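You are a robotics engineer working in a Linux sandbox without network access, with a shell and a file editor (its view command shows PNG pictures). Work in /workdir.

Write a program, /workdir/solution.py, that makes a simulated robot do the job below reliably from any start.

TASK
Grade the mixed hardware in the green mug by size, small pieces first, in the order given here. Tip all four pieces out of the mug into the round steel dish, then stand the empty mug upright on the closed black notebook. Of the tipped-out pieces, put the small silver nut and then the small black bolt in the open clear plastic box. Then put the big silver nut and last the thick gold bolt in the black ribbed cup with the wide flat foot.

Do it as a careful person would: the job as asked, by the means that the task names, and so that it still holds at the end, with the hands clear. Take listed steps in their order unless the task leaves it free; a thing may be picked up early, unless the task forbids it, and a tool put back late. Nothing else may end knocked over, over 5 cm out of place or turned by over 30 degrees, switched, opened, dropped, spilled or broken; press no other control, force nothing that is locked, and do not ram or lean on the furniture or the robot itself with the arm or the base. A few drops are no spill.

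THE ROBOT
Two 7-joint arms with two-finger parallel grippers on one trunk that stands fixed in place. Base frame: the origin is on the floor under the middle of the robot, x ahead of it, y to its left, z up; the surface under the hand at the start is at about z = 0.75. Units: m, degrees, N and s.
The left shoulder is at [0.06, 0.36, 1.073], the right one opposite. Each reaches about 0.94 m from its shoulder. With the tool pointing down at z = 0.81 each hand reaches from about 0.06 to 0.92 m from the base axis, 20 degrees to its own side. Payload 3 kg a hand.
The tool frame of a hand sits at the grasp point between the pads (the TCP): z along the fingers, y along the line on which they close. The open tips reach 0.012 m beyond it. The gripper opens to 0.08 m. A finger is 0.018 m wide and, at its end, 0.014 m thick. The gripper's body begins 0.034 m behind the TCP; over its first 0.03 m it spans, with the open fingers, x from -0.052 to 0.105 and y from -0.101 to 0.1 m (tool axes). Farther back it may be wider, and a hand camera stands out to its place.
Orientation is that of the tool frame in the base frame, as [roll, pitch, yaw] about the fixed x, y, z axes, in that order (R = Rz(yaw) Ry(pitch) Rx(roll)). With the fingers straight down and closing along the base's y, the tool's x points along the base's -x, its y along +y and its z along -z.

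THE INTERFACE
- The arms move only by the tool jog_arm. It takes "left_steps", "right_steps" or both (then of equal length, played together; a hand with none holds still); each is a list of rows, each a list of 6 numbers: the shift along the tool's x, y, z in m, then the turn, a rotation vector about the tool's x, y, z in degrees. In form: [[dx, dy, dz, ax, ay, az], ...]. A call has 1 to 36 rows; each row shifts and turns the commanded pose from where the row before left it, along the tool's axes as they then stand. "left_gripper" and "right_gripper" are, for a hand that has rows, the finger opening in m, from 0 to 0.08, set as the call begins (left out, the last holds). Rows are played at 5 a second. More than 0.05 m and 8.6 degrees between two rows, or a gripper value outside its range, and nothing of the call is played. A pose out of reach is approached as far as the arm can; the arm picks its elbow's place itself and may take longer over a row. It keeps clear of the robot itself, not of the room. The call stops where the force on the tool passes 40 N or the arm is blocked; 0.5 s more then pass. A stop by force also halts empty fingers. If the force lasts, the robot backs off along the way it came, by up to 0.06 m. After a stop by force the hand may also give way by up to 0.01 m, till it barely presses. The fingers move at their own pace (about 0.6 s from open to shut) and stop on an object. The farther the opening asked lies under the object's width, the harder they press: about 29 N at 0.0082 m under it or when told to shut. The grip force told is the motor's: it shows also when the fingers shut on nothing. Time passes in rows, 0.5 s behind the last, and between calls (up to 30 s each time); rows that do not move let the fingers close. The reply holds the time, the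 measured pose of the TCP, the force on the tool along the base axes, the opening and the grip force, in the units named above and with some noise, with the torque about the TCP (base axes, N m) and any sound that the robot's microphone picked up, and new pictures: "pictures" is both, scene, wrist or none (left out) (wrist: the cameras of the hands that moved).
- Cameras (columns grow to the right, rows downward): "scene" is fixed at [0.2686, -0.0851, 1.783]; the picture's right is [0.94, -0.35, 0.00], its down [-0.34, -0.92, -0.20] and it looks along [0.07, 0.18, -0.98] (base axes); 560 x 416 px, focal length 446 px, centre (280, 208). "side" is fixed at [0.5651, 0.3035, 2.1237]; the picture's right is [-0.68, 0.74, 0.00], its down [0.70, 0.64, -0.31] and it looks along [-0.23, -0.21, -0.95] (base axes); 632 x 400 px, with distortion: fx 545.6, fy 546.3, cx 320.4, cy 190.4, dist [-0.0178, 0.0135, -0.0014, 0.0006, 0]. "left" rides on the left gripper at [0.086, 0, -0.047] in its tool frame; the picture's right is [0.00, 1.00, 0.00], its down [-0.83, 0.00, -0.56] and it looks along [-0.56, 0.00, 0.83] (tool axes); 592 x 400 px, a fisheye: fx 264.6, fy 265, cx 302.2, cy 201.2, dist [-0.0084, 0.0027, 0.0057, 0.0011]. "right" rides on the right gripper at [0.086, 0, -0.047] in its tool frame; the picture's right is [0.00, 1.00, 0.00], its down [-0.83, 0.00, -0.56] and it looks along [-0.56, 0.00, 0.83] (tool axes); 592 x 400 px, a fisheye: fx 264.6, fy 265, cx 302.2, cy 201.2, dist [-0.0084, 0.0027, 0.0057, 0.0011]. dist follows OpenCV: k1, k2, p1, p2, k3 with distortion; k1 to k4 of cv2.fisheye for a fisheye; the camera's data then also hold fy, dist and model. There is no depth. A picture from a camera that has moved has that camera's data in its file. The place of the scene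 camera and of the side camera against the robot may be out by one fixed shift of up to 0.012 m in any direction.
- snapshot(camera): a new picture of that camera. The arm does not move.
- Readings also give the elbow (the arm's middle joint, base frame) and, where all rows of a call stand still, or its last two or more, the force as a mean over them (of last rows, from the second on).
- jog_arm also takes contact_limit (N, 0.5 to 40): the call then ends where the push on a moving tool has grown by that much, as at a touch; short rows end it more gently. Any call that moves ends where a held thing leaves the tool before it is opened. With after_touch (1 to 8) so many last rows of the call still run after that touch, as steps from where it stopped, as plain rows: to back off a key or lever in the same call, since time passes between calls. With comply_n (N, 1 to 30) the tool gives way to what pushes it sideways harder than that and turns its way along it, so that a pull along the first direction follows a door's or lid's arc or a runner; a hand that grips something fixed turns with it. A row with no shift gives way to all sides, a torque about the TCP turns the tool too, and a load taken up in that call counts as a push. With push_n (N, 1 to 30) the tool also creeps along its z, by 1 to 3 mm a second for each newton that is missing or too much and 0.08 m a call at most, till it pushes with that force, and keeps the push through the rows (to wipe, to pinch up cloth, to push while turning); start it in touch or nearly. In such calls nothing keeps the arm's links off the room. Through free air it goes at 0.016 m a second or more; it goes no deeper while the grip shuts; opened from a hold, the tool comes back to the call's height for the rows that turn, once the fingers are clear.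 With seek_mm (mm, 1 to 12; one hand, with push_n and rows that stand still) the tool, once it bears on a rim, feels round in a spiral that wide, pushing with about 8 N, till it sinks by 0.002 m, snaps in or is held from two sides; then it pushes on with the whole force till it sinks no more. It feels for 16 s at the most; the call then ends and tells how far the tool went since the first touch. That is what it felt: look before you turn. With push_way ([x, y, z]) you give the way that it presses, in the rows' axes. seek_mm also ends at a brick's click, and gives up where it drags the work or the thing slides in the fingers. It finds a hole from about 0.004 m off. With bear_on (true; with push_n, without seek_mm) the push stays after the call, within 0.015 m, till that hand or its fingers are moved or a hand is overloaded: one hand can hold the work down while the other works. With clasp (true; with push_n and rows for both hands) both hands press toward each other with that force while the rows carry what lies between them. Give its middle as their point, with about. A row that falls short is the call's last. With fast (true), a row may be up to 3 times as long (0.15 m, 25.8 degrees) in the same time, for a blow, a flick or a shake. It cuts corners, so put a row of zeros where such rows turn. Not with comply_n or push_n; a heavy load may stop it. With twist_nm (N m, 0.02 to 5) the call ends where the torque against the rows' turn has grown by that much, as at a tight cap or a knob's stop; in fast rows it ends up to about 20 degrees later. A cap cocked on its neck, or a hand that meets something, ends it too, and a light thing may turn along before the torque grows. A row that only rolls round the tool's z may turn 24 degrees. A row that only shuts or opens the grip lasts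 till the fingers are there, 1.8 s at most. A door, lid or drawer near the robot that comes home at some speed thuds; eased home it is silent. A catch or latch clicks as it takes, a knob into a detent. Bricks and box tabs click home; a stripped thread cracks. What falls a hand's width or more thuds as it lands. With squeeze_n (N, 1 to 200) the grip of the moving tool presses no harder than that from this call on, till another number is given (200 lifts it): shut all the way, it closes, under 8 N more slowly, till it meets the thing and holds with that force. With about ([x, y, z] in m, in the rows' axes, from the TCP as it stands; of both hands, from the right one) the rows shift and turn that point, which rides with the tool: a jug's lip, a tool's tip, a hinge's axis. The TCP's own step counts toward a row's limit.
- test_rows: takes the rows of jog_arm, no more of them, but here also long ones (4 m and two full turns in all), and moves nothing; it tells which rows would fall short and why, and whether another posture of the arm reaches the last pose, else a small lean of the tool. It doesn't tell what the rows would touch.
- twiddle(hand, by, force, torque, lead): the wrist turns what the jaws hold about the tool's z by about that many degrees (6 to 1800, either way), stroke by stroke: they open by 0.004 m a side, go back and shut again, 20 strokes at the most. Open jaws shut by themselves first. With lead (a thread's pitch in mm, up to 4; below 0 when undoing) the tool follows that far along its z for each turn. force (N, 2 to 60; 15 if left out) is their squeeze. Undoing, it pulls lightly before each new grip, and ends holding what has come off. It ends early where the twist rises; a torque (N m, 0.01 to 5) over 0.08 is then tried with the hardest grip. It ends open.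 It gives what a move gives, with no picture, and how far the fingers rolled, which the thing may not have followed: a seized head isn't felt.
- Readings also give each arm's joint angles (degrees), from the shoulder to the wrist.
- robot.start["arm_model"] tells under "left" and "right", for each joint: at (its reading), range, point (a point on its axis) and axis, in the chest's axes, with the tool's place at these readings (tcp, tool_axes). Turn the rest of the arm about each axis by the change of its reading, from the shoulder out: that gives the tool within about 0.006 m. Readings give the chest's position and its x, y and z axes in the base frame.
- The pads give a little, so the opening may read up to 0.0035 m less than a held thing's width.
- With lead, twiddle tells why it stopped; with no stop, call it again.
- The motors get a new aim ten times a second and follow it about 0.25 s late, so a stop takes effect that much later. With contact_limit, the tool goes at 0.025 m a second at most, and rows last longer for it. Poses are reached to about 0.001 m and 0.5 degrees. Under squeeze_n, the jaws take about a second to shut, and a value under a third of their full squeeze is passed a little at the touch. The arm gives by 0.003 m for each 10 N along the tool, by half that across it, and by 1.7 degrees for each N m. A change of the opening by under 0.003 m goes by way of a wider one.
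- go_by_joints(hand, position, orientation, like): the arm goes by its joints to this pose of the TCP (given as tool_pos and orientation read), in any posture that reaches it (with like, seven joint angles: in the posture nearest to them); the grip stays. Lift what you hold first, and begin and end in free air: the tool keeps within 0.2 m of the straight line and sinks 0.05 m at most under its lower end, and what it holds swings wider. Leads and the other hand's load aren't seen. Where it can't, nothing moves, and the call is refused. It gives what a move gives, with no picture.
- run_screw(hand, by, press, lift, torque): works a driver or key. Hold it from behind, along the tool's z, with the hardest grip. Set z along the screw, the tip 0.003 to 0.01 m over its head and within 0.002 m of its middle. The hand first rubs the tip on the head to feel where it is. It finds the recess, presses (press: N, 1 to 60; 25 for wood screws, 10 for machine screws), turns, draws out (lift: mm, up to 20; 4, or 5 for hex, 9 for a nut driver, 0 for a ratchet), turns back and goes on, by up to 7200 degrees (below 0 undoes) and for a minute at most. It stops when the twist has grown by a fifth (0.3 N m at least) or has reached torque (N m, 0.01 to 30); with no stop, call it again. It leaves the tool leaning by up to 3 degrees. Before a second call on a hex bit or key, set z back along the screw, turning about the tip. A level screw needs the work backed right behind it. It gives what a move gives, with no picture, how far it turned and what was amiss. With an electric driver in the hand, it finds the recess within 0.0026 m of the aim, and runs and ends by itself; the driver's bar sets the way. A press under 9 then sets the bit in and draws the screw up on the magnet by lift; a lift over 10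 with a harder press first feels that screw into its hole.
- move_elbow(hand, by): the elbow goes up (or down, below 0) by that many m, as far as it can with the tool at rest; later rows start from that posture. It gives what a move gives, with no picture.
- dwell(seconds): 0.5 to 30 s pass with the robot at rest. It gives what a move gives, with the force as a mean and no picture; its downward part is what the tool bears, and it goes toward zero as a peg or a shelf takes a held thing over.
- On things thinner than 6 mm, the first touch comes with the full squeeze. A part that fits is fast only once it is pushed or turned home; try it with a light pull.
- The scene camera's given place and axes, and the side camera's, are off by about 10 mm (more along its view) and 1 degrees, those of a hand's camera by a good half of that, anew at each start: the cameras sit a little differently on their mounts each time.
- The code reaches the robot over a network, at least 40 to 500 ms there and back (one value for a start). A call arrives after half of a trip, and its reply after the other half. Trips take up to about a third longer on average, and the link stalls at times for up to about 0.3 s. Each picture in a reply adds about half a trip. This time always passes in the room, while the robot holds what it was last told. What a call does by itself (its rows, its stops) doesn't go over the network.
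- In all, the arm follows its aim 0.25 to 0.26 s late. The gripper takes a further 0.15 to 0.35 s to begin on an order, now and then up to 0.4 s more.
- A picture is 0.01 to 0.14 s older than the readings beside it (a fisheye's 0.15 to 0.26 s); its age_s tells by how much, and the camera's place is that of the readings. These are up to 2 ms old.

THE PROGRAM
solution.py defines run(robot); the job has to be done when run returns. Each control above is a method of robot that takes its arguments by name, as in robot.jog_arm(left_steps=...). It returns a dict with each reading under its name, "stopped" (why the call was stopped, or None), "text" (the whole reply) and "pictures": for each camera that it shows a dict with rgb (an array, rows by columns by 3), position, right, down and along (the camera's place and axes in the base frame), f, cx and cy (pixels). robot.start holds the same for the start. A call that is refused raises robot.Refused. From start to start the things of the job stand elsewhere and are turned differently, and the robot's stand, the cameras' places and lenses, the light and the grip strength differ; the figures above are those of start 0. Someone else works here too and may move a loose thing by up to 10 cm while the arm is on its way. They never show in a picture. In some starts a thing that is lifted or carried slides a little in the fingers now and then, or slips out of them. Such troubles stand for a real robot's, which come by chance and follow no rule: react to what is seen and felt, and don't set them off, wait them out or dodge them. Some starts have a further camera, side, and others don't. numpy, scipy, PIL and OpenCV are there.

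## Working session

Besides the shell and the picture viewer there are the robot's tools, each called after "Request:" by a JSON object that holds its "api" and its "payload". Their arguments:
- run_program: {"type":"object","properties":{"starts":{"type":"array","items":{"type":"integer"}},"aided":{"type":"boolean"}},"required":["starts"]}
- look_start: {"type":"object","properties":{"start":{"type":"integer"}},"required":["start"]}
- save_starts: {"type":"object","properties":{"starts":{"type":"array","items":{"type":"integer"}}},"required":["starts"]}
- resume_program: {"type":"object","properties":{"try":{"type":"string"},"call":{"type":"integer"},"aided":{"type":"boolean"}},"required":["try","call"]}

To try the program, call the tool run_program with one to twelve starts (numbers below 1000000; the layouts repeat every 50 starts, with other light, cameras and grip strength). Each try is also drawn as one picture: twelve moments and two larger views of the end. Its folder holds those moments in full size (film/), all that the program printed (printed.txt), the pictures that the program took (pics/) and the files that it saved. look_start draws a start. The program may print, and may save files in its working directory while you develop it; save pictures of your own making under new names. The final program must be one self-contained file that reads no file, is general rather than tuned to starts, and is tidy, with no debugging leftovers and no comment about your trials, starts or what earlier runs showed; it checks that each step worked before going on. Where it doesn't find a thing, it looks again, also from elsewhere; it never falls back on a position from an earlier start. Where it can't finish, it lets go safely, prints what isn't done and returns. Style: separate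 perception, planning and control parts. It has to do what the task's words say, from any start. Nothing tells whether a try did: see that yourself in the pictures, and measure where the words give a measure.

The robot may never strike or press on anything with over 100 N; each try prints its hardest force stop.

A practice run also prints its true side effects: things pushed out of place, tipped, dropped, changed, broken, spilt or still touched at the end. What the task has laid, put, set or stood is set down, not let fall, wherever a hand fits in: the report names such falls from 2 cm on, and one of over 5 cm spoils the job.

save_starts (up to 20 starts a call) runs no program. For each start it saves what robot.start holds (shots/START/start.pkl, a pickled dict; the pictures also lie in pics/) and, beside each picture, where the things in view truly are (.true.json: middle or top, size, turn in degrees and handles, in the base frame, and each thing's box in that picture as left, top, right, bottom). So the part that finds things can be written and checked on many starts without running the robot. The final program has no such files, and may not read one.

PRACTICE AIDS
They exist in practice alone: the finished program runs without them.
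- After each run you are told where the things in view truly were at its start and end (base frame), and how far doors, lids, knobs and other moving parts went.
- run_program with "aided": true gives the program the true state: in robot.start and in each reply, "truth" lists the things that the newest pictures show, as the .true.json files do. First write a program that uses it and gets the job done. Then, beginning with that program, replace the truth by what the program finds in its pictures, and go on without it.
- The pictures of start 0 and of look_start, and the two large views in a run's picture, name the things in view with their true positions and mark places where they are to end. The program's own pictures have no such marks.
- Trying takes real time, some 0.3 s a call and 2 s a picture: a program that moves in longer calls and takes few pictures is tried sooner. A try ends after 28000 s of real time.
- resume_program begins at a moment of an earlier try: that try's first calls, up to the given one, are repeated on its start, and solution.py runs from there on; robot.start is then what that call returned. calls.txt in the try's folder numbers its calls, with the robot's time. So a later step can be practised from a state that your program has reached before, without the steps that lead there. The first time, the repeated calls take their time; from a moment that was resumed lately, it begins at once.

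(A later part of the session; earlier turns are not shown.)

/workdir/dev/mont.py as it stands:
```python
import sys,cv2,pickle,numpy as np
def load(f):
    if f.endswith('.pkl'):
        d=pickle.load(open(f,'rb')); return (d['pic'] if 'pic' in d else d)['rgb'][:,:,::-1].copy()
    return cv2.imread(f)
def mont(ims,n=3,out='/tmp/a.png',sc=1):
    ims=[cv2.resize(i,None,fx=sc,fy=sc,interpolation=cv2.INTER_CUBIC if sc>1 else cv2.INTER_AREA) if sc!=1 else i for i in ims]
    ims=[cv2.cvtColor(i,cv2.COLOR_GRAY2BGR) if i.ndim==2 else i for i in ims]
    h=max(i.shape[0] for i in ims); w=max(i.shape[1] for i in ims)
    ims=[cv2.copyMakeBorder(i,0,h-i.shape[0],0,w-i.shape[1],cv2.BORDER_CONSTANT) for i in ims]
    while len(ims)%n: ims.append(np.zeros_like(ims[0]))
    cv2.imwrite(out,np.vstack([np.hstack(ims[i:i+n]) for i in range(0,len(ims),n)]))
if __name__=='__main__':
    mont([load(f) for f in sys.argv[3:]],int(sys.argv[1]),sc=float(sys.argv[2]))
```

```bash
cd /workdir && cat src/p5_plan.py src/p6_control.py
```

```text
# ======================================================================================
# Planning: reach and clearance
# ======================================================================================

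class Reach:
    """What one arm can do with ease, judged from the place of its wrist."""

    def __init__(self, shoulder):
        self.shoulder = np.asarray(shoulder, float)
        self.easy_yaw = -45.0 * np.sign(shoulder[1])

    def bearing(self, point):
        return azimuth(np.asarray(point) - self.shoulder)

    def allows(self, pose):
        place, axes = pose
        back = self.shoulder - (place - 0.207 * axes[:, 2])
        stretch = np.linalg.norm(back - 0.088 * unit(back - axes[:, 2] * (back @ axes[:, 2])))
        roll = wrap(azimuth(axes[:, 1]) - 90 - self.bearing(place), self.easy_yaw) - self.easy_yaw
        return 0.245 < stretch < 0.69 and abs(roll) < 135

    def leaning(self, axes, place):
        """The pose place(axes), with the tool leant as little as reach demands; None if out of reach."""
        across = heading(self.bearing(place(axes)) + 90)
        for lean in sorted(np.arange(-42, 43, 2.0), key=abs):
            leant = turn(across, lean) @ axes
            if self.allows((place(leant), leant)):
                return place(leant), leant
        return None

    def over(self, point, yaw):
        return self.leaning(downward(yaw), lambda axes: np.asarray(point))


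STRAIGHT, FLARE, ROOT = 0.016, 0.75, 0.027      # over its straight tip a finger flares out to its root's thickness


def block(low, high, flare=(0.0, 0.0, 0.0, 0.0)):
    """A box in the tool frame as half spaces; its sides (-x, +x, -y, +y) may widen away from the tips."""
    normals = np.array([[-1, 0, flare[0]], [1, 0, flare[1]], [0, -1, flare[2]], [0, 1, flare[3]], [0, 0, -1], [0, 0, 1]])
    return normals, np.r_[-low[0], high[0], -low[1], high[1], -low[2], high[2]] + np.r_[flare, 0, 0] * high[2]


def finger_blocks(opening):
    tip, root = opening / 2 + FINGER, opening / 2 + ROOT
    bend = TIP - STRAIGHT
    knee = bend - (ROOT - FINGER) / FLARE
    return [block((-PAD_HALF, -tip, bend), (PAD_HALF, tip, TIP)),
            block((-PAD_HALF, -tip, knee), (PAD_HALF, tip, bend), (0.1, 0.1, FLARE, FLARE)),
            block((-0.011, -root, -PALM), (0.011, root, knee))]


BODY_BLOCKS = [block((-0.021, -0.101, -0.05), (0.021, 0.101, -PALM), (0.7, 0.7, 0, 0)),
               block((-0.052, -0.104, -0.3), (0.06, 0.104, -0.05)),
               block((0.03, -0.03, -0.1), (0.108, 0.03, -PALM))]
OPEN_HAND = finger_blocks(FULL_OPEN) + BODY_BLOCKS


def lowest(blocks, pose, points, margin):
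    """The height of the TCP at which these blocks, grown sideways by margin, come down on a point."""
    place, axes = pose
    offsets = points - at(place, 0)
    height = -np.inf
    for normals, limits in blocks:
        normals = normals @ axes.T
        rise = np.where(np.abs(normals[:, 2]) < 1e-6, 1e-6, normals[:, 2])
        levels = (offsets @ normals.T - limits - margin * np.hypot(normals[:, 0], normals[:, 1])) / rise
        meets, leaves = levels[:, rise < 0].min(1), levels[:, rise > 0].max(1)
        height = max(height, meets[meets >= leaves].max(initial=-np.inf))
    return height


def cloud_of(things, near=None, radius=0.25):
    points = np.vstack([np.empty((0, 3))] + [thing.cloud() for thing in things])
    return points if near is None else points[np.linalg.norm((points - near)[:, :2], axis=1) < radius]


def plan_vantage(reach, target, eye, tips, yaw, things):
    """A pose with the camera over eye and the finger tips no lower than tips, from which target shows."""
    obstacles = cloud_of(things, eye)
    for change in sorted(np.arange(-180, 180, 20.0), key=abs):
        pose = reach.leaning(downward(yaw + change, 10), lambda axes: at(eye - axes @ CAMERA, tips + TIP))
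        if pose is not None:
            place, axes = pose
            place = at(place, max(place[2], lowest(OPEN_HAND, pose, obstacles, 0.015) + 0.01))
            sight = unit((target - place) @ axes - CAMERA)
            if -0.75 < sight[0] < -0.1 and abs(sight[1]) < 0.6 and (axes @ CAMERA)[2] > 0.01:
                return place, axes
    return None


def plan_transfer(reach, start, goal, level, things):
    """Waypoints up from start, across at level or above whatever is near, and down to goal."""
    obstacles = cloud_of(things)[::5]
    yaws = [wrap(azimuth(axes[:, 1]) - 90, reach.bearing(place) + reach.easy_yaw) for place, axes in (start, goal)]
    count = 1 + int(max(apart(start[0], goal[0]) / 0.06, abs(yaws[1] - yaws[0]) / 45))
    path = [start]
    for share in np.arange(1, count) / count:
        place = start[0] + share * (goal[0] - start[0])
        yaw = yaws[0] + share * (yaws[1] - yaws[0])
        path.append(reach.over(at(place, max(place[2], level)), yaw) or (place, downward(yaw)))
    path.append(goal)
    level = max([level] + [lowest(OPEN_HAND, pose, obstacles, 0.03) + 0.015 for pose in path])
    return [(at(place, max(place[2], level)), axes) for place, axes in path] + [goal]


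# ======================================================================================
# Planning: the mug
# ======================================================================================

# The mug's frame has its origin in the middle of the rim, z up its axis and x towards the lip that
# pours. The fingers pinch the wall on its right, leaning so that the hand ends above the dish.
MUG_GRIP = np.array([0.0, -0.0368, -0.010]), downward(0, -40)
MUG_HOLD = -MUG_GRIP[1].T @ MUG_GRIP[0], MUG_GRIP[1].T
LIP = np.array([0.039, 0.0, 0.0])


def carrying(hold, place, yaw, tilt=0.0, point=np.zeros(3)):
    """The tool pose that puts this point of the held mug at place, with the mug tipped towards yaw."""
    mug_axes = turn(UP, yaw) @ turn(Y, tilt)
    axes = mug_axes @ hold[1].T
    return place - mug_axes @ point - axes @ hold[0], axes


def first_in_reach(reach, paths):
    return next((path for path in paths if all(reach.allows(pose) for pose in path)), None)


def plan_mug_grip(reach, mug, handle):
    """Above the rim and on it, with the handle out of the camera's way and on top while pouring."""
    return first_in_reach(reach, ([carrying(MUG_HOLD, mug.rim + rise * UP, handle - behind) for rise in (0.035, 0.0)]
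                                  for behind in (145, 130, 160, 115, 175, 100, 190, 85)))


def plan_glance(reach, spot, tilt, level):
    """Holds the mug beside a spot so that the camera sees past it."""
    def poses(yaw):
        return [carrying(MUG_HOLD, at(spot - 0.135 * heading(yaw - 90) + 0.045 * heading(yaw), level), yaw, tilt)]
    return first_in_reach(reach, (poses(reach.bearing(spot) + off) for off in (90, 75, 105, 60, 45, 30, 15)))


def plan_pour(reach, hold, dish):
    """Four paths: down to the dish, a slow tipping with the lip circling to spread the pieces, the
    last of the tipping, and up again."""
    for yaw in reach.bearing(dish.foot) + np.array([90, 105, 75, 120, 60, 135]):
        def lip(rise, tilt, ahead=-0.035, aside=0.0):
            return carrying(hold, dish.rim + ahead * heading(yaw) + aside * heading(yaw - 90) + rise * UP, yaw, tilt, LIP)

        swirl = [lip(0.011 + i * 4e-5, 92 + 0.3 * i, -0.031 - 0.012 * np.cos(i * np.pi / 3), 0.026 * np.sin(i * np.pi / 3))
                 for i in range(67)]
        paths = ([lip(0.105, 45), lip(0.055, 70), swirl[0]], swirl[1:], [lip(0.022, 120), lip(0.03, 126)],
                 [lip(0.05, 85), lip(0.11, 45)])
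        if all(reach.allows(pose) for path in paths for pose in path):
            return paths
    return None


def plan_stand(reach, hold, foot):
    """Upright over the place, and just above it."""
    def poses(yaw):
        return [carrying(hold, foot + (MUG.top.z + rise) * UP, yaw) for rise in (0.04, 0.008)]
    return first_in_reach(reach, (poses(reach.bearing(foot) + off) for off in (60, 45, 75, 30, 90, 15, 105, 0, 120)))


# ======================================================================================
# Planning: the nuts and bolts
# ======================================================================================

@dataclass
class Grasp:
    kind: Hardware
    pose: tuple         # with the finger tips at their final height
    opening: float
    width: float        # of the piece between the pads
    clear: float        # the height of the TCP at which the fingers are above all that is near
    load: np.ndarray    # points on the held piece, in the tool frame
    firm: bool          # enough of the piece is between the pads to carry it far
    cost: float


GOOD_GRASP = 8.0        # a costlier grasp is tried only after the neighbours have been cleared away
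SKIM = 0.0013           # the finger tips keep this far off a floor
SQUEEZE = 18.0
DRAG = 0.036


def finger_room(own, others):
    """For points in grasp axes (x across the pads, y along the closing line, z over the tips):
    the places of the two pads when open, and how far they keep from everything."""
    beside = own[(np.abs(own[:, 0]) < PAD_HALF + 0.002) & (own[:, 2] > -0.001), 1]
    low, high = beside.min(), beside.max()
    others = others[others[:, 2] > -0.001]
    thick = np.clip(FINGER + FLARE * (others[:, 2] - STRAIGHT), FINGER, ROOT)
    best = -1.0, low, high
    for margin in (0.003, 0.002, 0.001, 0.0003):
        lane = np.abs(others[:, 0]) < PAD_HALF + margin
        ahead = others[:, 1] > (low + high) / 2
        rooms = (low - (others[:, 1] + thick)[lane & ~ahead].max(initial=-1.0),
                 (others[:, 1] - thick)[lane & ahead].min(initial=1.0) - high)
        gaps = np.clip(np.array(rooms) * 0.55, 0.0012, 0.005)
        best = max(best, (min(margin, *(rooms - gaps), *gaps), low - gaps[0], high + gaps[1]))
    return best


def plan_grasp(reach, piece, floor, neighbours, things, failed=()):
    """The cheapest way to pinch a piece from above; None if the fingers fit nowhere."""
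    own, near, around = piece.cloud(), cloud_of(neighbours + things, piece.middle, 0.06), cloud_of(things, piece.middle)
    own = own - max(own[:, 2].min() - floor, 0) * (own[:, 2].min() - floor < 0.0025) * UP
    kind, options = piece.kind, []
    narrowest = kind.shank or (kind.height if piece.stands else kind.flats)
    for yaw, rise in itertools.product(np.arange(0, 180, 6.0), (SKIM, 0.004, 0.007, 0.011)):
        frame, origin = turn(UP, yaw), at(piece.middle, floor + rise)
        points, others = (own - origin) @ frame, (near - origin) @ frame
        extent = np.ptp(points[:, 0])
        for shift in np.arange(-0.018, 0.0181, 0.0015):
            moved = points - shift * X
            between = moved[np.abs(moved[:, 0]) < PAD_HALF]
            pinched = between[between[:, 2] > (0.003 if rise > SKIM else 0.001)]
            if len(pinched) < 8:
                continue
            width, share = np.ptp(pinched[:, 1]), np.ptp(pinched[:, 0]) / min(extent, 0.017)
            tapers = np.ptp(between[between[:, 2] > 0, 1]) > width + 0.0015
            if share < 0.35 or tapers or not 0.9 * narrowest < width < narrowest + 0.009:
                continue
            room, low, high = finger_room(moved, others - shift * X)
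            if room < -0.0005:
                continue
            cost = (1.6 * (3 - 1000 * room) + 200 * (width - narrowest) + 9 * max(0.9 - share, 0) + 120 * abs(shift)
                    + 1.5 * (rise > SKIM))
            middle = origin + frame @ [shift, (low + high) / 2, 0]
            cost += 4 * sum(apart(middle, place) < 0.006 and abs(wrap(yaw - tried, 0, 180)) < 25 for place, tried in failed)
            options.append((cost, yaw, middle, high - low, width, share, moved - np.median(pinched[:, 1]) * Y))
    for cost, yaw, tips, opening, width, share, held in sorted(options, key=lambda option: option[0])[:60]:
        for way in sorted((yaw, yaw + 180), key=lambda way: abs(wrap(way - reach.bearing(tips), -20) + 20)):
            pose = reach.leaning(downward(way), lambda axes: tips - TIP * axes[:, 2] + PAD_HALF * abs(axes[2, 0]) * UP)
            if pose is not None and lowest(BODY_BLOCKS, pose, around, 0.008) < pose[0][2] - 0.002:
                held = held @ turn(UP, yaw).T @ downward(way) + TIP * UP
                clear = lowest(finger_blocks(opening), pose, np.vstack([own, near]), 0.003) + 0.002
                return Grasp(kind, pose, opening, width, max(clear, pose[0][2] + 0.006), held, share > 0.6, cost)
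    return None


def covers(upper, lower):
    """Whether a piece lies on another."""
    gaps = upper.cloud()[::3, None] - lower.cloud()[None, ::3]
    above = gaps[..., 2][np.hypot(gaps[..., 0], gaps[..., 1]) < 0.0012]
    return above.size > 12 and np.median(above) > 0.003


def plan_release(reach, grasp, opening, vessel, inside, things):
    """The pose for letting go in a vessel: as low as the hand fits, apart from the pieces inside, and
    not where the piece would stay perched on a tall one."""
    obstacles, pieces = cloud_of(things, vessel.foot), cloud_of(inside)
    tall = pieces[pieces[:, 2] > vessel.floor[2] + 0.012]
    low, high = grasp.load.min(0), grasp.load.max(0)
    outline = vessel.shape.walls[0]
    margin, span = (0.001, np.linspace(-1, 1, 15)) if vessel.shape is CUP else (0.004, np.linspace(-1, 1, 9))
    grid = np.dstack(np.meshgrid(span * (outline.half_x - 0.012), span * (outline.half_y - 0.012), 0)).reshape(-1, 3)
    best_cost, best = np.inf, None
    for spot in vessel.floor + grid[outline.distance(grid) < -0.011] @ turn(UP, vessel.yaw).T:
        to_pieces, to_tall = (np.linalg.norm((cloud - spot)[:, :2], axis=1).min(initial=1.0) for cloud in (pieces, tall))
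        spot_cost = (-0.5 * min(to_pieces - (high - low)[:2].mean() / 2, 0.03) - 4 * min(to_tall, 0.0045)
                     + 0.02 * apart(spot, vessel.foot))
        for yaw in reach.bearing(spot) + np.arange(-90, 76, 15.0):
            pose = reach.leaning(downward(yaw), lambda axes: at(spot - axes @ (low + high) / 2, vessel.rim[2]))
            if pose is None:
                continue
            load = pose[0] + grasp.load[::2] @ pose[1].T
            wall = -vessel.distance(load, outline).max()
            cost = spot_cost - 0.8 * min(wall, 0.022) - 2 * min(wall, 0.004) + 1e-5 * abs(yaw - reach.bearing(spot))
            if wall < 0.0012 or cost > best_cost:
                continue
            resting = pose[0][2] + vessel.floor[2] - load[:, 2].min()
            height = max(resting, lowest(finger_blocks(opening) + BODY_BLOCKS, pose, obstacles, margin) + 0.0015,
                         lowest(finger_blocks(opening) + [block(low, high)], pose, pieces, 0.0),
                         vessel.floor[2] + TIP + SKIM + PAD_HALF * abs(pose[1][2, 0]))
            if cost + height - resting < best_cost:
                best_cost, best = cost + height - resting, (at(pose[0], height), pose[1])
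    return best


def plan_drag(reach, piece, neighbours, things, towards):
    """Where to put the shut finger tips on a piece, and the shift that draws it into the open.
    The shift runs slantwise to a level axis, so that the piece slides and does not roll away."""
    own, others = piece.cloud(), cloud_of(neighbours)
    near = cloud_of(neighbours + things, piece.middle, 0.06)
    top = own[own[:, 2] > own[:, 2].max() - 0.0015].mean(0)
    inward = azimuth(towards - top)
    touches = []
    for lead, aside in itertools.product(np.arange(0.0, 0.0071, 0.001), (0.0, -0.004, 0.004, -0.008, 0.008)):
        pose = reach.over(top + turn(UP, inward) @ [lead, aside, TIP], wrap(inward, reach.bearing(top) - 10, 180))
        if pose is not None:
            held_up = lowest(finger_blocks(0.0), pose, near, 0.001) - pose[0][2]
            touches.append((3 * max(held_up, -0.001) + 0.3 * lead + 0.2 * abs(aside), pose))

    def way_cost(way):
        end = own[::8] + DRAG * heading(way)
        crowding = np.linalg.norm((others[::8, None] - end)[..., :2], axis=-1).min(initial=0.02)
        rolling = abs(heading(way + 90) @ piece.axes[:, 2])
        return 0.1 * max(rolling - 0.75, 0) + 0.3 * np.linalg.norm((end - towards)[:, :2], axis=1).max() - crowding

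    if not touches:
        return None
    return min(touches, key=lambda touch: touch[0])[1], DRAG * heading(min(inward + np.arange(-60, 61, 10.0), key=way_cost))


# ======================================================================================
# Control
# ======================================================================================

STILL = [[0.0] * 6]
MOST_ROWS = 36
STEP, SWING = 0.045, 8.0        # the longest shift and turn of a row


class Unfinished(Exception):
    """A step of the job cannot be done."""


class Setback(Exception):
    """An attempt has failed in a way that a fresh look may mend."""


class Unreached(Setback):
    """The arm has fallen short of a pose."""


class Slipped(Setback):
    """The hand has lost what it held."""


def rows_through(start, poses, step=STEP, swing=SWING, least=1):
    """Rows for jog_arm that lead from start through these poses."""
    rows, (place, axes) = [], start
    for goal, goal_axes in poses:
        rotation = Rotation.from_matrix(axes.T @ goal_axes).as_rotvec(degrees=True)
        count = max(least, int(np.ceil(max(np.linalg.norm(goal - place) / step, np.linalg.norm(rotation) / swing))))
        for _ in range(count):
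            rows.append(np.r_[(goal - place) @ axes / count, rotation / count].tolist())
            axes = axes @ Rotation.from_rotvec(rotation / count, degrees=True).as_matrix()
        place = goal
    return rows


class Hand:
    """One arm with its gripper and camera. Every move is reckoned from the measured pose."""

    def __init__(self, robot, side):
        self.robot, self.side = robot, side
        self.reach = Reach([0.06, 0.36 if side == "left" else -0.36, 1.073])
        self.mount = np.zeros(6)
        self.held = 0.0         # the width of what the fingers hold
        self.read(robot.start)
        self.easy_joints = self.reply[side + "_joint angles"]

    def read(self, reply):
        self.reply = reply
        self.pose = tool_pose(reply, self.side)
        self.width = reply[self.side + "_width"]

    def view(self):
        return View(self.reply, self.side, self.mount)

    def raised(self, rise):
        return self.pose[0] + rise * UP, self.pose[1]

    def miss(self, pose):
        """How far the tool is from a pose, with a degree counted as 1.5 mm."""
        angle = np.degrees(Rotation.from_matrix(self.pose[1].T @ pose[1]).magnitude())
        return max(np.linalg.norm(self.pose[0] - pose[0]), 0.0015 * angle)

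    def play(self, rows, opening=None, picture=False, **options):
        """Plays any number of rows and tells whether they were stopped."""
        if opening is not None:
            options[self.side + "_gripper"] = float(np.clip(opening, 0, FULL_OPEN))
        for first in range(0, len(rows), MOST_ROWS):
            if picture and first + MOST_ROWS >= len(rows):
                options["pictures"] = "wrist"
            self.read(self.robot.jog_arm(**{self.side + "_steps": rows[first:first + MOST_ROWS]}, **options))
            stopped = self.reply["stopped"]
            if self.held and (self.width < 0.3 * self.held or "left the tool" in (stopped or "")):
                self.held = 0.0
                self.play(STILL)
                raise Slipped("it has slipped from the fingers")
            if stopped:
                return True
        return False

    def move(self, poses, step=STEP, swing=SWING, rest=0, **options):
        """Moves through poses in free air, and checks that the last is reached."""
        if self.play(rows_through(self.pose, poses, step, swing) + STILL * rest, **options):
            self.play(rows_through(self.pose, [self.raised(0.02)]))
            raise Setback("the arm was stopped")
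        if self.miss(poses[-1]) > 0.008:
            self.play(STILL * 3)
        if self.miss(poses[-1]) > 0.008:
            self.play(rows_through(poses[-1], [self.pose]))
            raise Unreached("the arm has fallen short")

    def look(self, poses, **options):
        self.move(poses, rest=3, picture=True, **options)
        return self.view()

    def feel(self, pose, slow, step=0.002, limit=3.0):
        """Goes down to a pose, with short rows over the last slow part, and stops at a touch.
        Tells how far above the pose it has ended."""
        near = pose[0] + min(slow, self.pose[0][2] - pose[0][2]) * UP, pose[1]
        self.play(rows_through(self.pose, [near], 0.005) + rows_through(near, [pose], step), contact_limit=limit)
        return self.pose[0][2] - pose[0][2]

    def shut(self, squeeze, least, most):
        """Shuts the fingers and tells whether they hold something of the expected width."""
        jammed = self.play(STILL * 3, opening=0.0, squeeze_n=squeeze)
        self.held = self.width if least < self.width < most and not jammed else 0.0
        return bool(self.held)

    def open(self, opening):
        self.held = 0.0
        self.play(STILL * 3, opening=opening)

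    def unwind(self):
        """Brings the arm back to an easy posture, well above the table."""
        place = at(self.reach.shoulder + 0.42 * heading(self.reach.bearing(self.pose[0])), 1.0)
        self.play(rows_through(self.pose, [self.raised(max(0.95 - self.pose[0][2], 0.0))]))
        try:
            self.read(self.robot.go_by_joints(hand=self.side, position=place.tolist(), like=self.easy_joints,
                                              orientation=[180.0, 0.0, float(wrap(self.reach.bearing(place) + 180))]))
        except self.robot.Refused:
            pass


def look_with_both(hands, poses):
    """Moves the hands together and gives their views."""
    count = max(len(rows_through(hand.pose, [pose])) for hand, pose in zip(hands, poses))
    rows = [rows_through(hand.pose, [pose], least=count) + STILL * 3 for hand, pose in zip(hands, poses)]
    for first in range(0, count + 3, MOST_ROWS):
        steps = {hand.side + "_steps": own[first:first + MOST_ROWS] for hand, own in zip(hands, rows)}
        reply = hands[0].robot.jog_arm(**steps, pictures="wrist")
        for hand in hands:
            hand.read(reply)
        if reply["stopped"]:
            break
    return [hand.view() for hand in hands]
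```

```bash
cd /workdir && cat src/p7_job.py
```

```text
# ======================================================================================
# The job
# ======================================================================================

ORDER = ((SMALL_NUT, BOX), (BLACK_BOLT, BOX), (BIG_NUT, CUP), (GOLD_BOLT, CUP))
# Place, yaw and pitch of the left camera while it surveys the table; the right one mirrors it.
SURVEY = (((0.36, 0.22, 1.17), 0, 18), ((0.42, 0.36, 1.02), -55, 10), ((0.36, 0.30, 1.00), 0, -5),
          ((0.44, 0.28, 1.00), 55, 30), ((0.45, 0.28, 1.02), 0, 45))
WORK_AREA = (0.6, 0.05), 0.5
MOVED_BY = 0.125        # how far to search for a thing that someone may have moved


class Bench:
    """The two hands and what is known of the things on the table."""

    def __init__(self, robot):
        self.left, self.right = Hand(robot, "left"), Hand(robot, "right")
        self.table = 0.75
        self.things = {}
        self.doubted = None     # the place of a thing that the last check has not borne out

    def others(self, shape=None):
        return [thing for thing in self.things.values() if thing.shape is not shape]

    def survey(self):
        """Calibrates both cameras and finds the things."""
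        hands = self.left, self.right
        views = [[hand.view() for hand in hands]]
        for (x, y, z), yaw, pitch in SURVEY:
            views.append(look_with_both(hands, [camera_pose((x, y, z), yaw, pitch),
                                                camera_pose((x, -y - 0.05, z), -yaw, pitch)]))
        levels = []
        for hand, own in zip(hands, zip(*views)):
            hand.mount, level = calibrate(own, self.table)
            levels.append(level)
        self.table = float(np.mean(levels))
        overview = [view for pair in views[:2] + views[-2:] for view in pair]
        for shape in (MUG, DISH, NOTEBOOK, BOX, CUP):
            thing = find_thing(overview, shape, at(WORK_AREA[0], self.table), WORK_AREA[1], self.others())
            if thing:
                self.things[shape] = thing

    def travel(self, hand, goal, **options):
        """Takes a hand over everything to a pose."""
        level = self.table + 0.1 if apart(hand.pose[0], goal[0]) > 0.12 else 0.0
        hand.move(plan_transfer(hand.reach, hand.pose, goal, level, self.others()), **options)

    def park(self, hand):
        """Takes a hand out of the other's way."""
        place = np.array([0.4, 0.5 * np.sign(hand.reach.shoulder[1]), 1.1])
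        if apart(hand.pose[0], place) > 0.02:
            self.travel(hand, (place, downward(hand.reach.bearing(place))))

    def look_down(self, hand, target, tips, yaw, offset, **options):
        """A view of a point from nearly overhead; None if the hand cannot get there."""
        pose = plan_vantage(hand.reach, target, target - offset * heading(yaw), tips, yaw, self.others())
        if pose is None:
            return None
        self.travel(hand, pose, rest=3, picture=True, **options)
        return hand.view()

    def recognise(self, views, shape, spot, reach):
        """Looks for a thing in these views and notes where it is; the mug may stand on another thing."""
        if shape is MUG:
            levels = [self.table] + [self.things[base].floor[2] for base in (NOTEBOOK, DISH) if base in self.things
                                     and self.things[base].holds(spot, -reach)]
            found = [find_thing(views, shape, at(spot, level), reach) for level in levels]
            found = [mug for mug in found if mug and abs(self.support(mug.foot) - mug.foot[2]) < 0.004]
        else:
            taken = [thing for thing in self.others(shape) if thing.shape is not MUG]
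            found = [find_thing(views, shape, at(spot, self.table), reach, taken)]
        best = max(filter(None, found), key=lambda thing: thing.score, default=None)
        if best:
            self.things[shape] = best
        return best

    def support(self, point):
        """The height of the surface under a point."""
        return max([self.table] + [thing.floor[2] for thing in self.others(MUG) if thing.holds(point)])

    def locate(self, hand, shape, near=None, **options):
        """Finds a thing from right above it, searching ever wider; gives it with the view."""
        if near is None:
            near = self.things[shape].foot if shape in self.things else at(WORK_AREA[0], self.table)
        around = [near + radius * heading(way) for radius in (0.12, 0.25) for way in range(0, 360, 90)]
        for index, spot in enumerate([near] + around):
            for higher in (0.1 if index else 0.0, 0.0, 0.0):
                target = at(spot, self.table + shape.top.z)
                yaw = hand.reach.bearing(spot) + hand.reach.easy_yaw / 2
                view = self.look_down(hand, target, target[2] + 0.06 + higher, yaw, 0.05, **options)
                thing = view and self.recognise([view], shape, spot, MOVED_BY + higher)
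                if not thing:
                    break
                if apart(thing.foot, spot) < 0.02 and not higher:
                    return thing, view
                spot = thing.foot
        raise Unfinished(f"the {shape.name} is nowhere to be seen")

    def confirm(self, view, shape):
        """Checks with a last view that a thing still stands where the plan has it, unless a thorough
        look has just cleared the same doubt."""
        thing, doubted, self.doubted = self.things.get(shape), self.doubted, None
        if thing and (doubted is None or apart(doubted, thing.foot) > 0.004) and not is_there(view, thing):
            self.doubted = thing.foot
            raise Setback(f"the {shape.name} has moved")


def persist(attempt, hand, tries, failure):
    """Repeats an attempt until it tells of success."""
    for _ in range(tries):
        try:
            if attempt():
                return
        except Setback as setback:
            print(f"{failure}: {setback}; trying again")
            if isinstance(setback, Unreached):
                hand.unwind()
    raise Unfinished(failure)


class MugWork:
    """Emptying the mug and standing it on the notebook, with the right hand."""

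    def __init__(self, bench):
        self.bench, self.hand = bench, bench.right
        self.poured = False
        self.lifted = False

    def take(self):
        """Pinches the mug's wall and lifts it."""
        bench, hand = self.bench, self.hand
        near = hand.pose[0] + hand.pose[1] @ MUG_HOLD[0] if self.lifted else None
        if self.lifted:
            bench.things.pop(MUG, None)
            hand.move([hand.raised(max(bench.table + 0.18 - hand.pose[0][2], 0.02))])
        self.lifted = False
        mug, view = bench.locate(hand, MUG, near, opening=FULL_OPEN)
        path = plan_mug_grip(hand.reach, mug, handle_side([view], mug))
        if path is None:
            raise Unfinished("the mug is out of reach")
        above, on_rim = path
        if not mug_is_there(hand.look([(above[0] + 0.03 * UP, above[1]), above], opening=0.036), mug):
            raise Setback("the mug has moved")
        if hand.feel(on_rim, 0.0, limit=4.0) > 0.004 or not hand.shut(200, 0.003, 0.011):
            hand.open(0.036)
            hand.move([hand.raised(0.05)], step=0.02)
            raise Setback("the fingers have missed the mug's wall")
        self.lifted = True
        del bench.things[MUG]
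        hand.move([hand.raised(0.06)], step=0.015)

    def glance(self, shape):
        """Carries the mug up to a thing and finds that thing anew; gives it, and how the mug sits."""
        bench, hand = self.bench, self.hand
        spot = bench.things[shape].foot
        for shift in np.array([(0, 0), (0, 0), (0.05, 0), (-0.05, 0), (0, 0.05), (0, -0.05)]):
            path = plan_glance(hand.reach, spot + at(shift, 0), 45, bench.table + 0.18)
            if path is None:
                continue
            view = hand.look(path, step=0.035, swing=7.0)
            thing = bench.recognise([view], shape, spot, MOVED_BY)
            if thing and apart(thing.foot, spot) < 0.025:
                return thing, mug_in_hand(view, MUG_HOLD)
            spot = thing.foot if thing else spot
        raise Unfinished(f"the {shape.name} is not to be seen within reach")

    def pour(self):
        if not self.hand.held:
            self.take()
        dish, hold = self.glance(DISH)
        path = plan_pour(self.hand.reach, hold, dish)
        if path is None:
            raise Unfinished("the dish is out of reach")
        descent, swirl, emptying, ascent = path
        self.hand.move(descent, step=0.02, swing=6.0)
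        self.hand.move(swirl)
        self.hand.move(emptying, swing=3.0, rest=1)
        self.poured = True
        self.hand.move(ascent, step=0.03, swing=7.0)

    def set_down(self, hold, foot):
        """Lowers the mug until it stands, and lets go."""
        hand = self.hand
        path = plan_stand(hand.reach, hold, foot)
        if path is None:
            raise Unfinished("the place for the mug is out of reach")
        hand.move(path, step=0.025, swing=7.0, rest=1)
        if not 0.003 < hand.feel(hand.raised(-0.022), 0.022, 0.003, 4.0):
            hand.move([hand.raised(0.05)], step=0.02)
            raise Setback("the mug has found nothing to stand on")
        hand.open(0.03)
        self.lifted = False
        self.bench.things[MUG] = Thing(MUG, foot, 0.0, 0.0)
        hand.move([hand.raised(0.05)], step=0.02)

    def stand(self):
        """Stands the mug on the notebook and tells whether it is seen there, upright and empty."""
        if not self.hand.held:
            self.take()
        notebook, hold = self.glance(NOTEBOOK)
        self.set_down(hold, notebook.floor)
        mug, view = self.bench.locate(self.hand, MUG, opening=FULL_OPEN)
        self.poured = mug_is_empty(view, mug)
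        return self.poured and notebook.holds(mug.foot, MUG.base.corner)

    def attempt(self):
        if not self.poured:
            self.pour()
        return self.stand()

    def run(self):
        for shape in (DISH, NOTEBOOK):
            if shape not in self.bench.things:
                self.bench.locate(self.hand, shape)
        persist(self.attempt, self.hand, 8, "the mug does not stand empty on the notebook")
        self.bench.park(self.hand)

    def let_go(self):
        """Stands a mug that is still held on the notebook."""
        if self.hand.held:
            self.set_down(MUG_HOLD, self.bench.things[NOTEBOOK].floor)


class Grading:
    """Moving the pieces from the dish to their vessels, with the left hand."""

    def __init__(self, bench):
        self.bench, self.hand = bench, bench.left
        self.loose = [kind for kind, _ in ORDER]
        self.graded = {BOX: {}, CUP: {}}
        self.failed = []        # grasps that have come to nothing, as (place, yaw)
        self.shifted = []       # the kinds that have been moved to make room, in turn
        self.dragged = []       # those of them that were dragged
        self.variation = itertools.cycle((0, 18, -18))      # of the yaws from which a site is seen
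        self.grasp = None
        self.fallen = None      # where the piece at hand was last known to be, if not in the dish

    def inspect(self, site, kinds, count=5):
        """Finds pieces on a site, with views from all round; gives the site as it now stands, too."""
        bench, hand = self.bench, self.hand
        for _ in range(3):
            middle = hand.reach.bearing(site.foot) + hand.reach.easy_yaw + next(self.variation)
            yaws = middle + np.linspace(-1, 1, count) * min(115, 40 * (count - 1))
            if wrap(azimuth(hand.pose[1][:, 1]) - 90, middle) > middle:
                yaws = yaws[::-1]
            tips = max(site.floor[2] + 0.045, site.rim[2] + 0.015)
            offset = min(0.05, site.shape.top.half_y + 0.012)
            views = [bench.look_down(hand, site.floor, tips, yaw, offset, opening=FULL_OPEN) for yaw in yaws]
            views = [view for view in views if view]
            if len(views) < 2:
                break
            if site.shape is PATCH:
                return site, find_pieces(views, kinds, site)
            seen = find_again(views, site)
            if seen:
                bench.things[site.shape] = seen
                return seen, find_pieces(views, kinds, seen)
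            site, _ = bench.locate(hand, site.shape)
        raise Setback(f"the {site.shape.name} cannot be seen well")

    def plan(self, site, piece, pieces):
        """A grasp for a piece; None if it is covered, or is to be laid flat first."""
        neighbours = [other for other in pieces.values() if other is not piece]
        too_tall = piece.kind is GOLD_BOLT and piece.stands and site.shape is DISH
        if too_tall and self.dragged.count(piece.kind) < 3 or any(covers(other, piece) for other in neighbours):
            return None
        floor = max(site.floor[2], piece.bottom - 0.005)
        return plan_grasp(self.hand.reach, piece, floor, neighbours, self.bench.others(), self.failed)

    def pick(self, site, grasp):
        bench, hand = self.bench, self.hand
        place, axes = grasp.pose
        above = at(place, max(grasp.clear + 0.004, site.rim[2] + TIP + 0.006)), axes
        bench.travel(hand, above, opening=grasp.opening, rest=3, picture=True)
        bench.confirm(hand.view(), site.shape)
        hand.move([(at(place, grasp.clear), axes)], step=0.005, rest=1, contact_limit=3.0)
        self.failed.append((place + TIP * axes[:, 2], azimuth(axes[:, 1]) - 90))
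        short = hand.feel(grasp.pose, 0.012)
        if hand.reply["stopped"] and short < 0.002:
            hand.move([hand.raised(SKIM)])
        if short > 0.002 or not hand.shut(SQUEEZE, 0.5 * grasp.kind.narrowest, grasp.width + 0.002):
            hand.open(grasp.opening)
            hand.move([above], step=0.015)
            raise Setback(f"the fingers have missed the {grasp.kind.name}")
        self.grasp = grasp
        hand.move([above], step=0.012)
        self.failed = []

    def put(self, vessel, inside):
        """Sets the held piece down in a vessel."""
        bench, hand = self.bench, self.hand
        opening = max(hand.held, self.grasp.kind.narrowest) + 0.004
        pose = plan_release(hand.reach, self.grasp, opening, vessel, inside, bench.others())
        if pose is None:
            raise Unfinished(f"the hand finds no way into the {vessel.shape.name}")
        above = at(pose[0], max(pose[0][2], vessel.rim[2] + TIP) + 0.018), pose[1]
        bench.travel(hand, above, rest=3, picture=True)
        bench.confirm(hand.view(), vessel.shape)
        if hand.feel(pose, 0.006, 0.003) > 0.008 and hand.pose[0][2] > vessel.rim[2] + TIP - 0.003:
            hand.move([above], step=0.015)
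            raise Setback(f"the hand has met the {vessel.shape.name}")
        hand.open(opening)
        hand.move([above], step=0.012)

    def drag(self, dish, piece, pieces):
        """Draws a piece into the open with the shut finger tips."""
        bench, hand = self.bench, self.hand
        neighbours = [other for other in pieces.values() if other is not piece]
        plan = plan_drag(hand.reach, piece, neighbours, bench.others(), dish.floor)
        if plan is None:
            raise Setback(f"the {piece.kind.name} is out of reach")
        (place, axes), shift = plan
        above = at(place, max(place[2], dish.rim[2] + TIP) + 0.008), axes
        bench.travel(hand, above, opening=0.0, rest=3, picture=True)
        bench.confirm(hand.view(), DISH)
        hand.feel((place - 0.004 * UP, axes), 0.01, limit=2.0)
        hand.play(STILL * 3 + rows_through(hand.pose, [(hand.pose[0] + shift, axes)], 0.003), push_n=3)
        hand.move([(at(hand.pose[0], above[0][2]), axes)], step=0.015)

    def make_room(self, dish, kind, pieces):
        """Moves the piece that is most in the way of this kind, or that piece itself."""
        target = pieces.get(kind)

        def merit(piece):
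            nearness = -200 * gap_between(piece, target) + 3 * covers(piece, target) if target and piece is not target else 0
            return nearness + 100 * piece.middle[2] - 1.5 * self.shifted.count(piece.kind) - (piece is target)

        near = [piece for piece in pieces.values() if target is None or gap_between(piece, target) < 0.02]
        near = sorted(near, key=merit, reverse=True)
        if not near:
            raise Setback("the dish looks empty")
        for piece in near:
            grasp = self.shifted.count(piece.kind) < (3 if target else 1) and self.plan(dish, piece, pieces)
            if grasp and grasp.cost < 2 * GOOD_GRASP:
                self.shifted.append(piece.kind)
                self.pick(dish, grasp)
                if piece is not target or not grasp.firm:
                    self.put(dish, list(pieces.values()))
                return
        self.shifted.append(near[0].kind)
        self.dragged.append(near[0].kind)
        self.drag(dish, near[0], pieces)

    def search(self, kind):
        """Looks for a fallen piece around where it fell and back along its way; gives the site where it
        shows best and what is seen there."""
        bench, spot = self.bench, self.fallen
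        sites = [bench.things[shape] for shape in (DISH, BOX, CUP)]
        way_back = np.linspace(spot, sites[0].foot, 2 + int(apart(spot, sites[0].foot) / 0.1))
        for patch in [*way_back[:-1], *(spot + 0.1 * heading(np.arange(0, 360, 60)))]:
            if not any(site.holds(patch, 0.02) for site in sites):
                sites.append(Thing(PATCH, at(patch, bench.support(patch)), 0.0, 0.0))
        finds = []
        for site in sorted(sites, key=lambda site: site.distance(spot, site.shape.top)):
            kinds = self.loose if site.shape is DISH else [kind, *self.graded.get(site.shape, ())]
            try:
                site, pieces = self.inspect(site, kinds)
            except Setback:
                continue
            if kind in pieces:
                finds.append((site, pieces))
                if pieces[kind].score > 1.25 * kind.enough:
                    break
        if not finds:
            raise Unfinished(f"the {kind.name} is nowhere to be seen")
        return max(finds, key=lambda find: find[1][kind].score)

    def fetch(self, kind, shape):
        """Takes a step towards holding the piece; tells whether it is found in its vessel instead."""
        if self.fallen is None:
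            site, pieces = self.inspect(self.bench.things[DISH], self.loose)
        else:
            site, pieces = self.search(kind)
            self.fallen = None if site.shape is DISH else pieces[kind].middle
        if site.shape is shape and lies_deep(pieces[kind], site):
            self.graded[shape] = pieces
            return True
        grasp = kind in pieces and self.plan(site, pieces[kind], pieces)
        if grasp and (grasp.firm and grasp.cost < GOOD_GRASP or site.shape is not DISH):
            self.pick(site, grasp)
        elif site.shape is not DISH:
            raise Unfinished(f"the {kind.name} cannot be gripped where it lies")
        elif kind not in pieces and len(self.shifted) > len(pieces):
            self.fallen = site.floor
        else:
            self.make_room(site, kind, pieces)
        return False

    def deliver(self, kind, shape):
        """Puts the held piece in its vessel and tells whether it is seen there."""
        before = self.bench.things.get(shape)
        vessel, _ = self.bench.locate(self.hand, shape)
        inside = list(self.graded[shape].values()) if before and apart(before.foot, vessel.foot) < 0.01 else []
        self.put(vessel, inside)
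        self.fallen = vessel.floor
        vessel, pieces = self.inspect(vessel, [kind, *self.graded[shape]], 3)
        if kind not in pieces or not lies_deep(pieces[kind], vessel):
            return False
        self.graded[shape].update(pieces)
        return True

    def attempt(self, kind, shape):
        try:
            if self.hand.held and self.grasp.kind is not kind:
                self.put(self.bench.locate(self.hand, DISH)[0], [])
            if not self.hand.held and self.fetch(kind, shape):
                return True
            return bool(self.hand.held) and self.deliver(kind, shape)
        except Slipped:
            if self.grasp.kind is kind:
                self.fallen = self.hand.pose[0]
            raise

    def run(self, kind, shape):
        self.shifted, self.dragged, self.fallen = [], [], None
        persist(lambda: self.attempt(kind, shape), self.hand, 16, f"the {kind.name} is not in the {shape.name}")
        self.loose.remove(kind)

    def let_go(self):
        """Puts a piece that is still held back in the dish."""
        if self.hand.held:
            self.put(self.bench.locate(self.hand, DISH)[0], [])


def run(robot):
    bench = Bench(robot)
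    mug_work, grading = MugWork(bench), Grading(bench)
    steps = [("tip the pieces into the dish and stand the mug on the notebook", mug_work.run)]
    steps += [(f"put the {kind.name} in the {shape.name}", functools.partial(grading.run, kind, shape))
              for kind, shape in ORDER]
    try:
        bench.survey()
        bench.park(bench.left)
        while steps:
            steps[0][1]()
            steps.pop(0)
    except (Unfinished, Setback, robot.Refused) as trouble:
        print(f"Stopped: {trouble}. Not done: " + "; ".join(name for name, _ in steps) + ".")
    for work in (mug_work, grading):
        try:
            work.let_go()
            bench.park(work.hand)
        except (Unfinished, Setback, robot.Refused) as trouble:
            print(f"The {work.hand.side} hand is not clear: {trouble}.")
```

```bash
cd /workdir && cat dev/hooks.py dev/build.py dev/lg.sh dev/sv.py dev/resume.py; ls runs | tail -30; df -h . | tail -1
```

```text
# ---- development hooks (not part of the final program) ----
import pickle as _pk, time as _time, traceback as _tb, builtins as _bi
np.set_printoptions(precision=1, suppress=True, linewidth=200)
_log = open('log.txt', 'w'); _T = {}; _now = [0.0, 0]; _saved = []
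_NAMES = {SMALL_NUT: 'six-millimetre nut', BLACK_BOLT: 'short five-millimetre bolt', BIG_NUT: 'ten-millimetre nut', GOLD_BOLT: 'short eight-millimetre bolt',
          MUG: 'mug', DISH: 'steel parts dish', NOTEBOOK: 'notebook', BOX: 'spares box', CUP: 'ribbed end cap'}
def _L(*a): _bi.print('%3d %5.1f' % (_now[1], _now[0]), *a, file=_log, flush=True)
def print(*a): _L('PRINT', *a); _bi.print('%.0f' % _now[0], *a)
class _Robot:
    def __init__(s, r): s._r = r; s.start = r.start; s.Refused = r.Refused; s._take(r.start)
    def _take(s, r):
        _now[0] = r['time_s']; r['_call'] = _now[1]
        for t in r.get('truth') or []: _T[t['name']] = t
        if r.get('pictures'):
            q = {k: v for k, v in r.items() if k not in ('text', 'pictures', 'arm_model')}
            q['pictures'] = {k: {**p, 'rgb': cv2.imencode('.png', p['rgb'])[1]} for k, p in r['pictures'].items() if k in ('left', 'right')}
            _saved.append(('pic', _now[1], q))
    def __getattr__(s, n):
        def call(**k):
            r = getattr(s._r, n)(**k); _now[1] += 1; s._take(r)
            for side in ('left', 'right'):
                if side + '_steps' in k or k.get('hand') == side:
                    _L('  .', side[0], n[:3], len(k.get(side + '_steps', [])), {a: b for a, b in k.items() if a in ('contact_limit', 'push_n', side + '_gripper')} or '', np.array(r[side + '_tool_pos']) * 1e3,
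                       'w%.1f' % (r[side + '_width'] * 1e3), 'f', np.array(r[side + '_contact_force']), 'q', np.round(r[side + '_joint angles']).astype(int), 'PIC' if r.get('pictures') else '', (r['stopped'] or '')[:70])
            return r
        return call
_vi = View.__init__
def _view_init(self, reply, side, mount=np.zeros(6)): _vi(self, reply, side, mount); self.key = (reply['_call'], side)
View.__init__ = _view_init
def _true(x):
    t = _T.get(_NAMES.get(x))
    if not t: return None
    c = np.array(t['centre'])
    if x is MUG and t.get('handles'): c = c - 0.019 * unit(at(np.subtract(t['handles'][0], t['centre']), 0))
    return c
def _wrap(name, after):
    f = globals()[name]
    def g(*a, **k):
        t = _time.process_time(); r = f(*a, **k); after(r, _time.process_time() - t, *a, **k); return r
    globals()[name] = g
def _a_thing(r, dt, views, shape, middle, reach, yaws, enough, taken=()):
    c = _true(shape); _saved.append(('thing', _now[1], [v.key for v in views], shape.name, middle, reach, r and (r.foot, r.yaw, r.score), c))
    _L('find', shape.name, len(views), 'r%.2f z%.0f' % (reach, middle[2] * 1e3), 'NONE' if r is None else '%.2f' % r.score + ' at %s' % (r.foot[:2] * 1e3) + (' err %s' % ((r.foot - c)[:2] * 1e3) if c is not None else ''))
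def _a_pieces(r, dt, views, kinds, site):
    _saved.append(('pieces', _now[1], [v.key for v in views], [k.name for k in kinds], (site.shape.name, site.foot, site.yaw), {k.name: (p.middle, p.axes, p.score) for k, p in r.items()}, {k.name: _true(k) for k in kinds}))
    for k in kinds:
        c = _true(k); p = r.get(k)
        _L('piece', site.shape.name, '|', k.name, 'UNSEEN' if p is None else '%.2f tilt %.0f' % (p.score, np.degrees(np.arccos(0.99999 * p.axes[2, 2]))) + ' at %s' % ((p.middle - site.floor) * 1e3),
           '' if c is None else ('err %s' % ((p.middle - c) * 1e3) if p else 'true %s' % ((c - site.floor) * 1e3)))
_wrap('best_match', _a_thing); _wrap('find_pieces', _a_pieces)
_wrap('calibrate', lambda r, dt, views, table: (_saved.append(('mount', views[0].key[1], r[0])), _L('calib', r[0] * 1e3, r[1] * 1e3)))
_wrap('plan_grasp', lambda r, dt, reach, piece, *a: _L('grasp', piece.kind.name, r and 'firm' * int(r.firm) + ' cost %.1f width %.1f open %.1f at %s lean %.0f' % (r.cost, r.width * 1e3, r.opening * 1e3, r.pose[0] * 1e3, np.degrees(np.arccos(-0.999999 * r.pose[1][2, 2]))), '%.1fs' % dt))
_wrap('plan_release', lambda r, dt, reach, grasp, opening, vessel, *a: _L('release', vessel.shape.name, r and 'at %s tips %.1f lean %.0f' % ((r[0] - vessel.floor) * 1e3, (r[0][2] - TIP - vessel.floor[2]) * 1e3, np.degrees(np.arccos(-0.999999 * r[1][2, 2]))), '%.1fs' % dt))
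_wrap('plan_drag', lambda r, dt, reach, piece, *a: _L('DRAG', piece.kind.name, r and (r[0][0] * 1e3, r[1] * 1e3)))
_wrap('mug_in_hand', lambda r, dt, view, hold: _L('inhand', 'pivot %.0f' % np.degrees(Rotation.from_matrix(r[1] @ hold[1].T).magnitude()), 'tilt %.0f' % np.degrees(np.arccos((view.tool[1] @ r[1])[2, 2])), 'true', _T.get('mug', {}).get('tilt')))
_wrap('best_silhouette', lambda r, dt, view, poses: _L('silhouette %.2f' % r[1], (poses[r[0]][0] - poses[len(poses) // 2][0]) * 1e3))
_wrap('is_there', lambda r, dt, view, thing: r or _L('NOT THERE', thing.shape.name, 'err', (thing.foot - _true(thing.shape))[:2] * 1e3))
_wrap('mug_is_empty', lambda r, dt, *a: _L('empty', r))
_wrap('handle_side', lambda r, dt, *a: _L('handle', r))
_run = run
def run(robot):
    try: _run(_Robot(robot))
    except Exception: _L(_tb.format_exc()); _bi.print(_tb.format_exc()[-400:])
    finally: _pk.dump(_saved, open('saved.pkl', 'wb')); _L('END')
import glob,sys
s=''.join(open(f).read() for f in sorted(glob.glob('/workdir/src/p[0-9]_*.py')))
if 'final' not in sys.argv: s+=open('/workdir/dev/hooks.py').read()
for extra in sys.argv[1:]:
    if extra.endswith('.py'): s+=open(extra).read()
open('/workdir/solution.py','w').write(s); compile(s,'solution.py','exec'); print(len(s.splitlines()),'lines')
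#!/bin/bash
# brief log
grep -v -E "^ *[0-9]+ +[0-9.]+   \. [lr] jog [0-9]+ +(\{'(left|right)_gripper': 0.08\})? *\[.*\] +(PIC)? *$" /workdir/runs/$1/log.txt | grep -v -E "calib|find .*r0.0[23].*at|_gripper.*PIC|r0.50|handle" | sed -E "s/ q \[[^]]*\]//; s/ f \[[^]]*\]//; s/stopped in row ([0-9]+).*/STOP\1/; s/(left|right)_gripper/g/; s/(0\.[0-9]{4})[0-9]+/\1/; s/ +/ /g; s/steel dish \| //; s/silver //; s/small black/black/; s/thick //; s/contact_limit/c/; s/\[ /[/g; s/ jog//; s/[{}']//g; s/^ ?([0-9]+) [0-9.]+/\1/" | cut -c1-${2:-130}
import sys,pickle,glob,os,time
sys.path.insert(0,'/workdir/dev')
from mont import mont
for f in sorted(glob.glob('/workdir/src/p[0-7]_*.py')): exec(compile(open(f).read(),f,'exec'))
np.set_printoptions(precision=1,suppress=True,linewidth=160)
KINDS=[SMALL_NUT,BLACK_BOLT,BIG_NUT,GOLD_BOLT]; BYNAME={x.name:x for x in KINDS+[MUG,DISH,NOTEBOOK,BOX,CUP,PATCH]}
class Saved:
    def __init__(s,name):
        s.name=name; s.S=pickle.load(open(f'/workdir/runs/{name}/saved.pkl','rb'))
        s.pics={e[1]:e[2] for e in s.S if e[0]=='pic'}; s.mount={e[1]:e[2] for e in s.S if e[0]=='mount'}
        s.pieces=[e for e in s.S if e[0]=='pieces']; s.things=[e for e in s.S if e[0]=='thing']
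    def view(s,call,side=None):
        r=dict(s.pics[call]); side=side or list(r['pictures'])[0]
        r['pictures']={side:{**r['pictures'][side],'rgb':cv2.imdecode(r['pictures'][side]['rgb'],1)}}
        return View(r,side,s.mount[side])
    def case(s,e):
        return [s.view(*k) for k in e[2]],[BYNAME[n] for n in e[3]],Thing(BYNAME[e[4][0]],e[4][1],e[4][2],1),{BYNAME[n]:Piece(BYNAME[n],*p) for n,p in e[5].items()},{BYNAME[n]:c for n,c in e[6].items()}
    def at(s,call): return s.case([e for e in s.pieces if e[1]<=call][-1])
def bgr(v,g=1.0): return (v.rgb*g).clip(0,255).astype(np.uint8)[:,:,::-1].copy()
def u8(a,lo,hi): return np.clip((a-lo)/(hi-lo)*255,0,255).astype(np.uint8)
def overlay(v,mid,F={},half=0.07,pitch=0.0004,truth={}):
    s=Sheet(v,mid,half,pitch); im=bgr(s,1.4)
    for k,col in zip(KINDS,((0,0,255),(255,0,255),(0,255,0),(255,255,0))):
        if k in F:
            for part in k.parts:
                q=(s.pixel(F[k].placed(part))*16).astype(np.int32); a,b=np.split(q,2)
                cv2.polylines(im,[a,b]+[np.array(x) for x in zip(a,b)][::(1 if len(a)==6 else 4)],True,col,1,cv2.LINE_AA,4)
        if truth.get(k) is not None: cv2.circle(im,tuple(int(x) for x in s.pixel(truth[k])),2,col,-1)
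    return im

def _resumed(robot):
    import json
    name, call, done = json.load(open('/workdir/dev/resume.json'))
    S = _pk.load(open(f'/workdir/runs/{name}/saved.pkl', 'rb')); _now[1] = call
    robot.start['_call'] = call
    bench = Bench(robot); by = {x.name: x for x in (MUG, DISH, NOTEBOOK, BOX, CUP)}
    for e in S:
        if e[0] == 'mount': getattr(bench, e[1]).mount = e[2]; _saved.append(e)
        if e[0] == 'thing' and e[1] <= call and e[6] and (e[5] > 0.05) and (by[e[3]] is not MUG or e[6][2] > 0.3):
            bench.things[by[e[3]]] = Thing(by[e[3]], *e[6])
    bench.table = bench.things[DISH].foot[2]
    g = Grading(bench)
    for kind, _ in ORDER[:done]: g.loose.remove(kind)
    for kind, shape in ORDER[done:]: g.run(kind, shape)
    bench.park(g.hand)
_run = _resumed
014_start0
014_start1
014_start10
014_start2
014_start3
014_start37
015_start10
015_start11
015_start12
015_start2
015_start4
015_start5
015_start8
015_start9
016_start12
016_start13
016_start14
016_start15
016_start16
016_start17
016_start18
016_start19
017_start19
017_start20
017_start21
017_start22
017_start23
017_start24
017_start25
017_start26
/dev/vda        252G  3.7G   78G   5% /
```

```bash
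cd /workdir && python3 dev/build.py
```

```text
1663 lines
```

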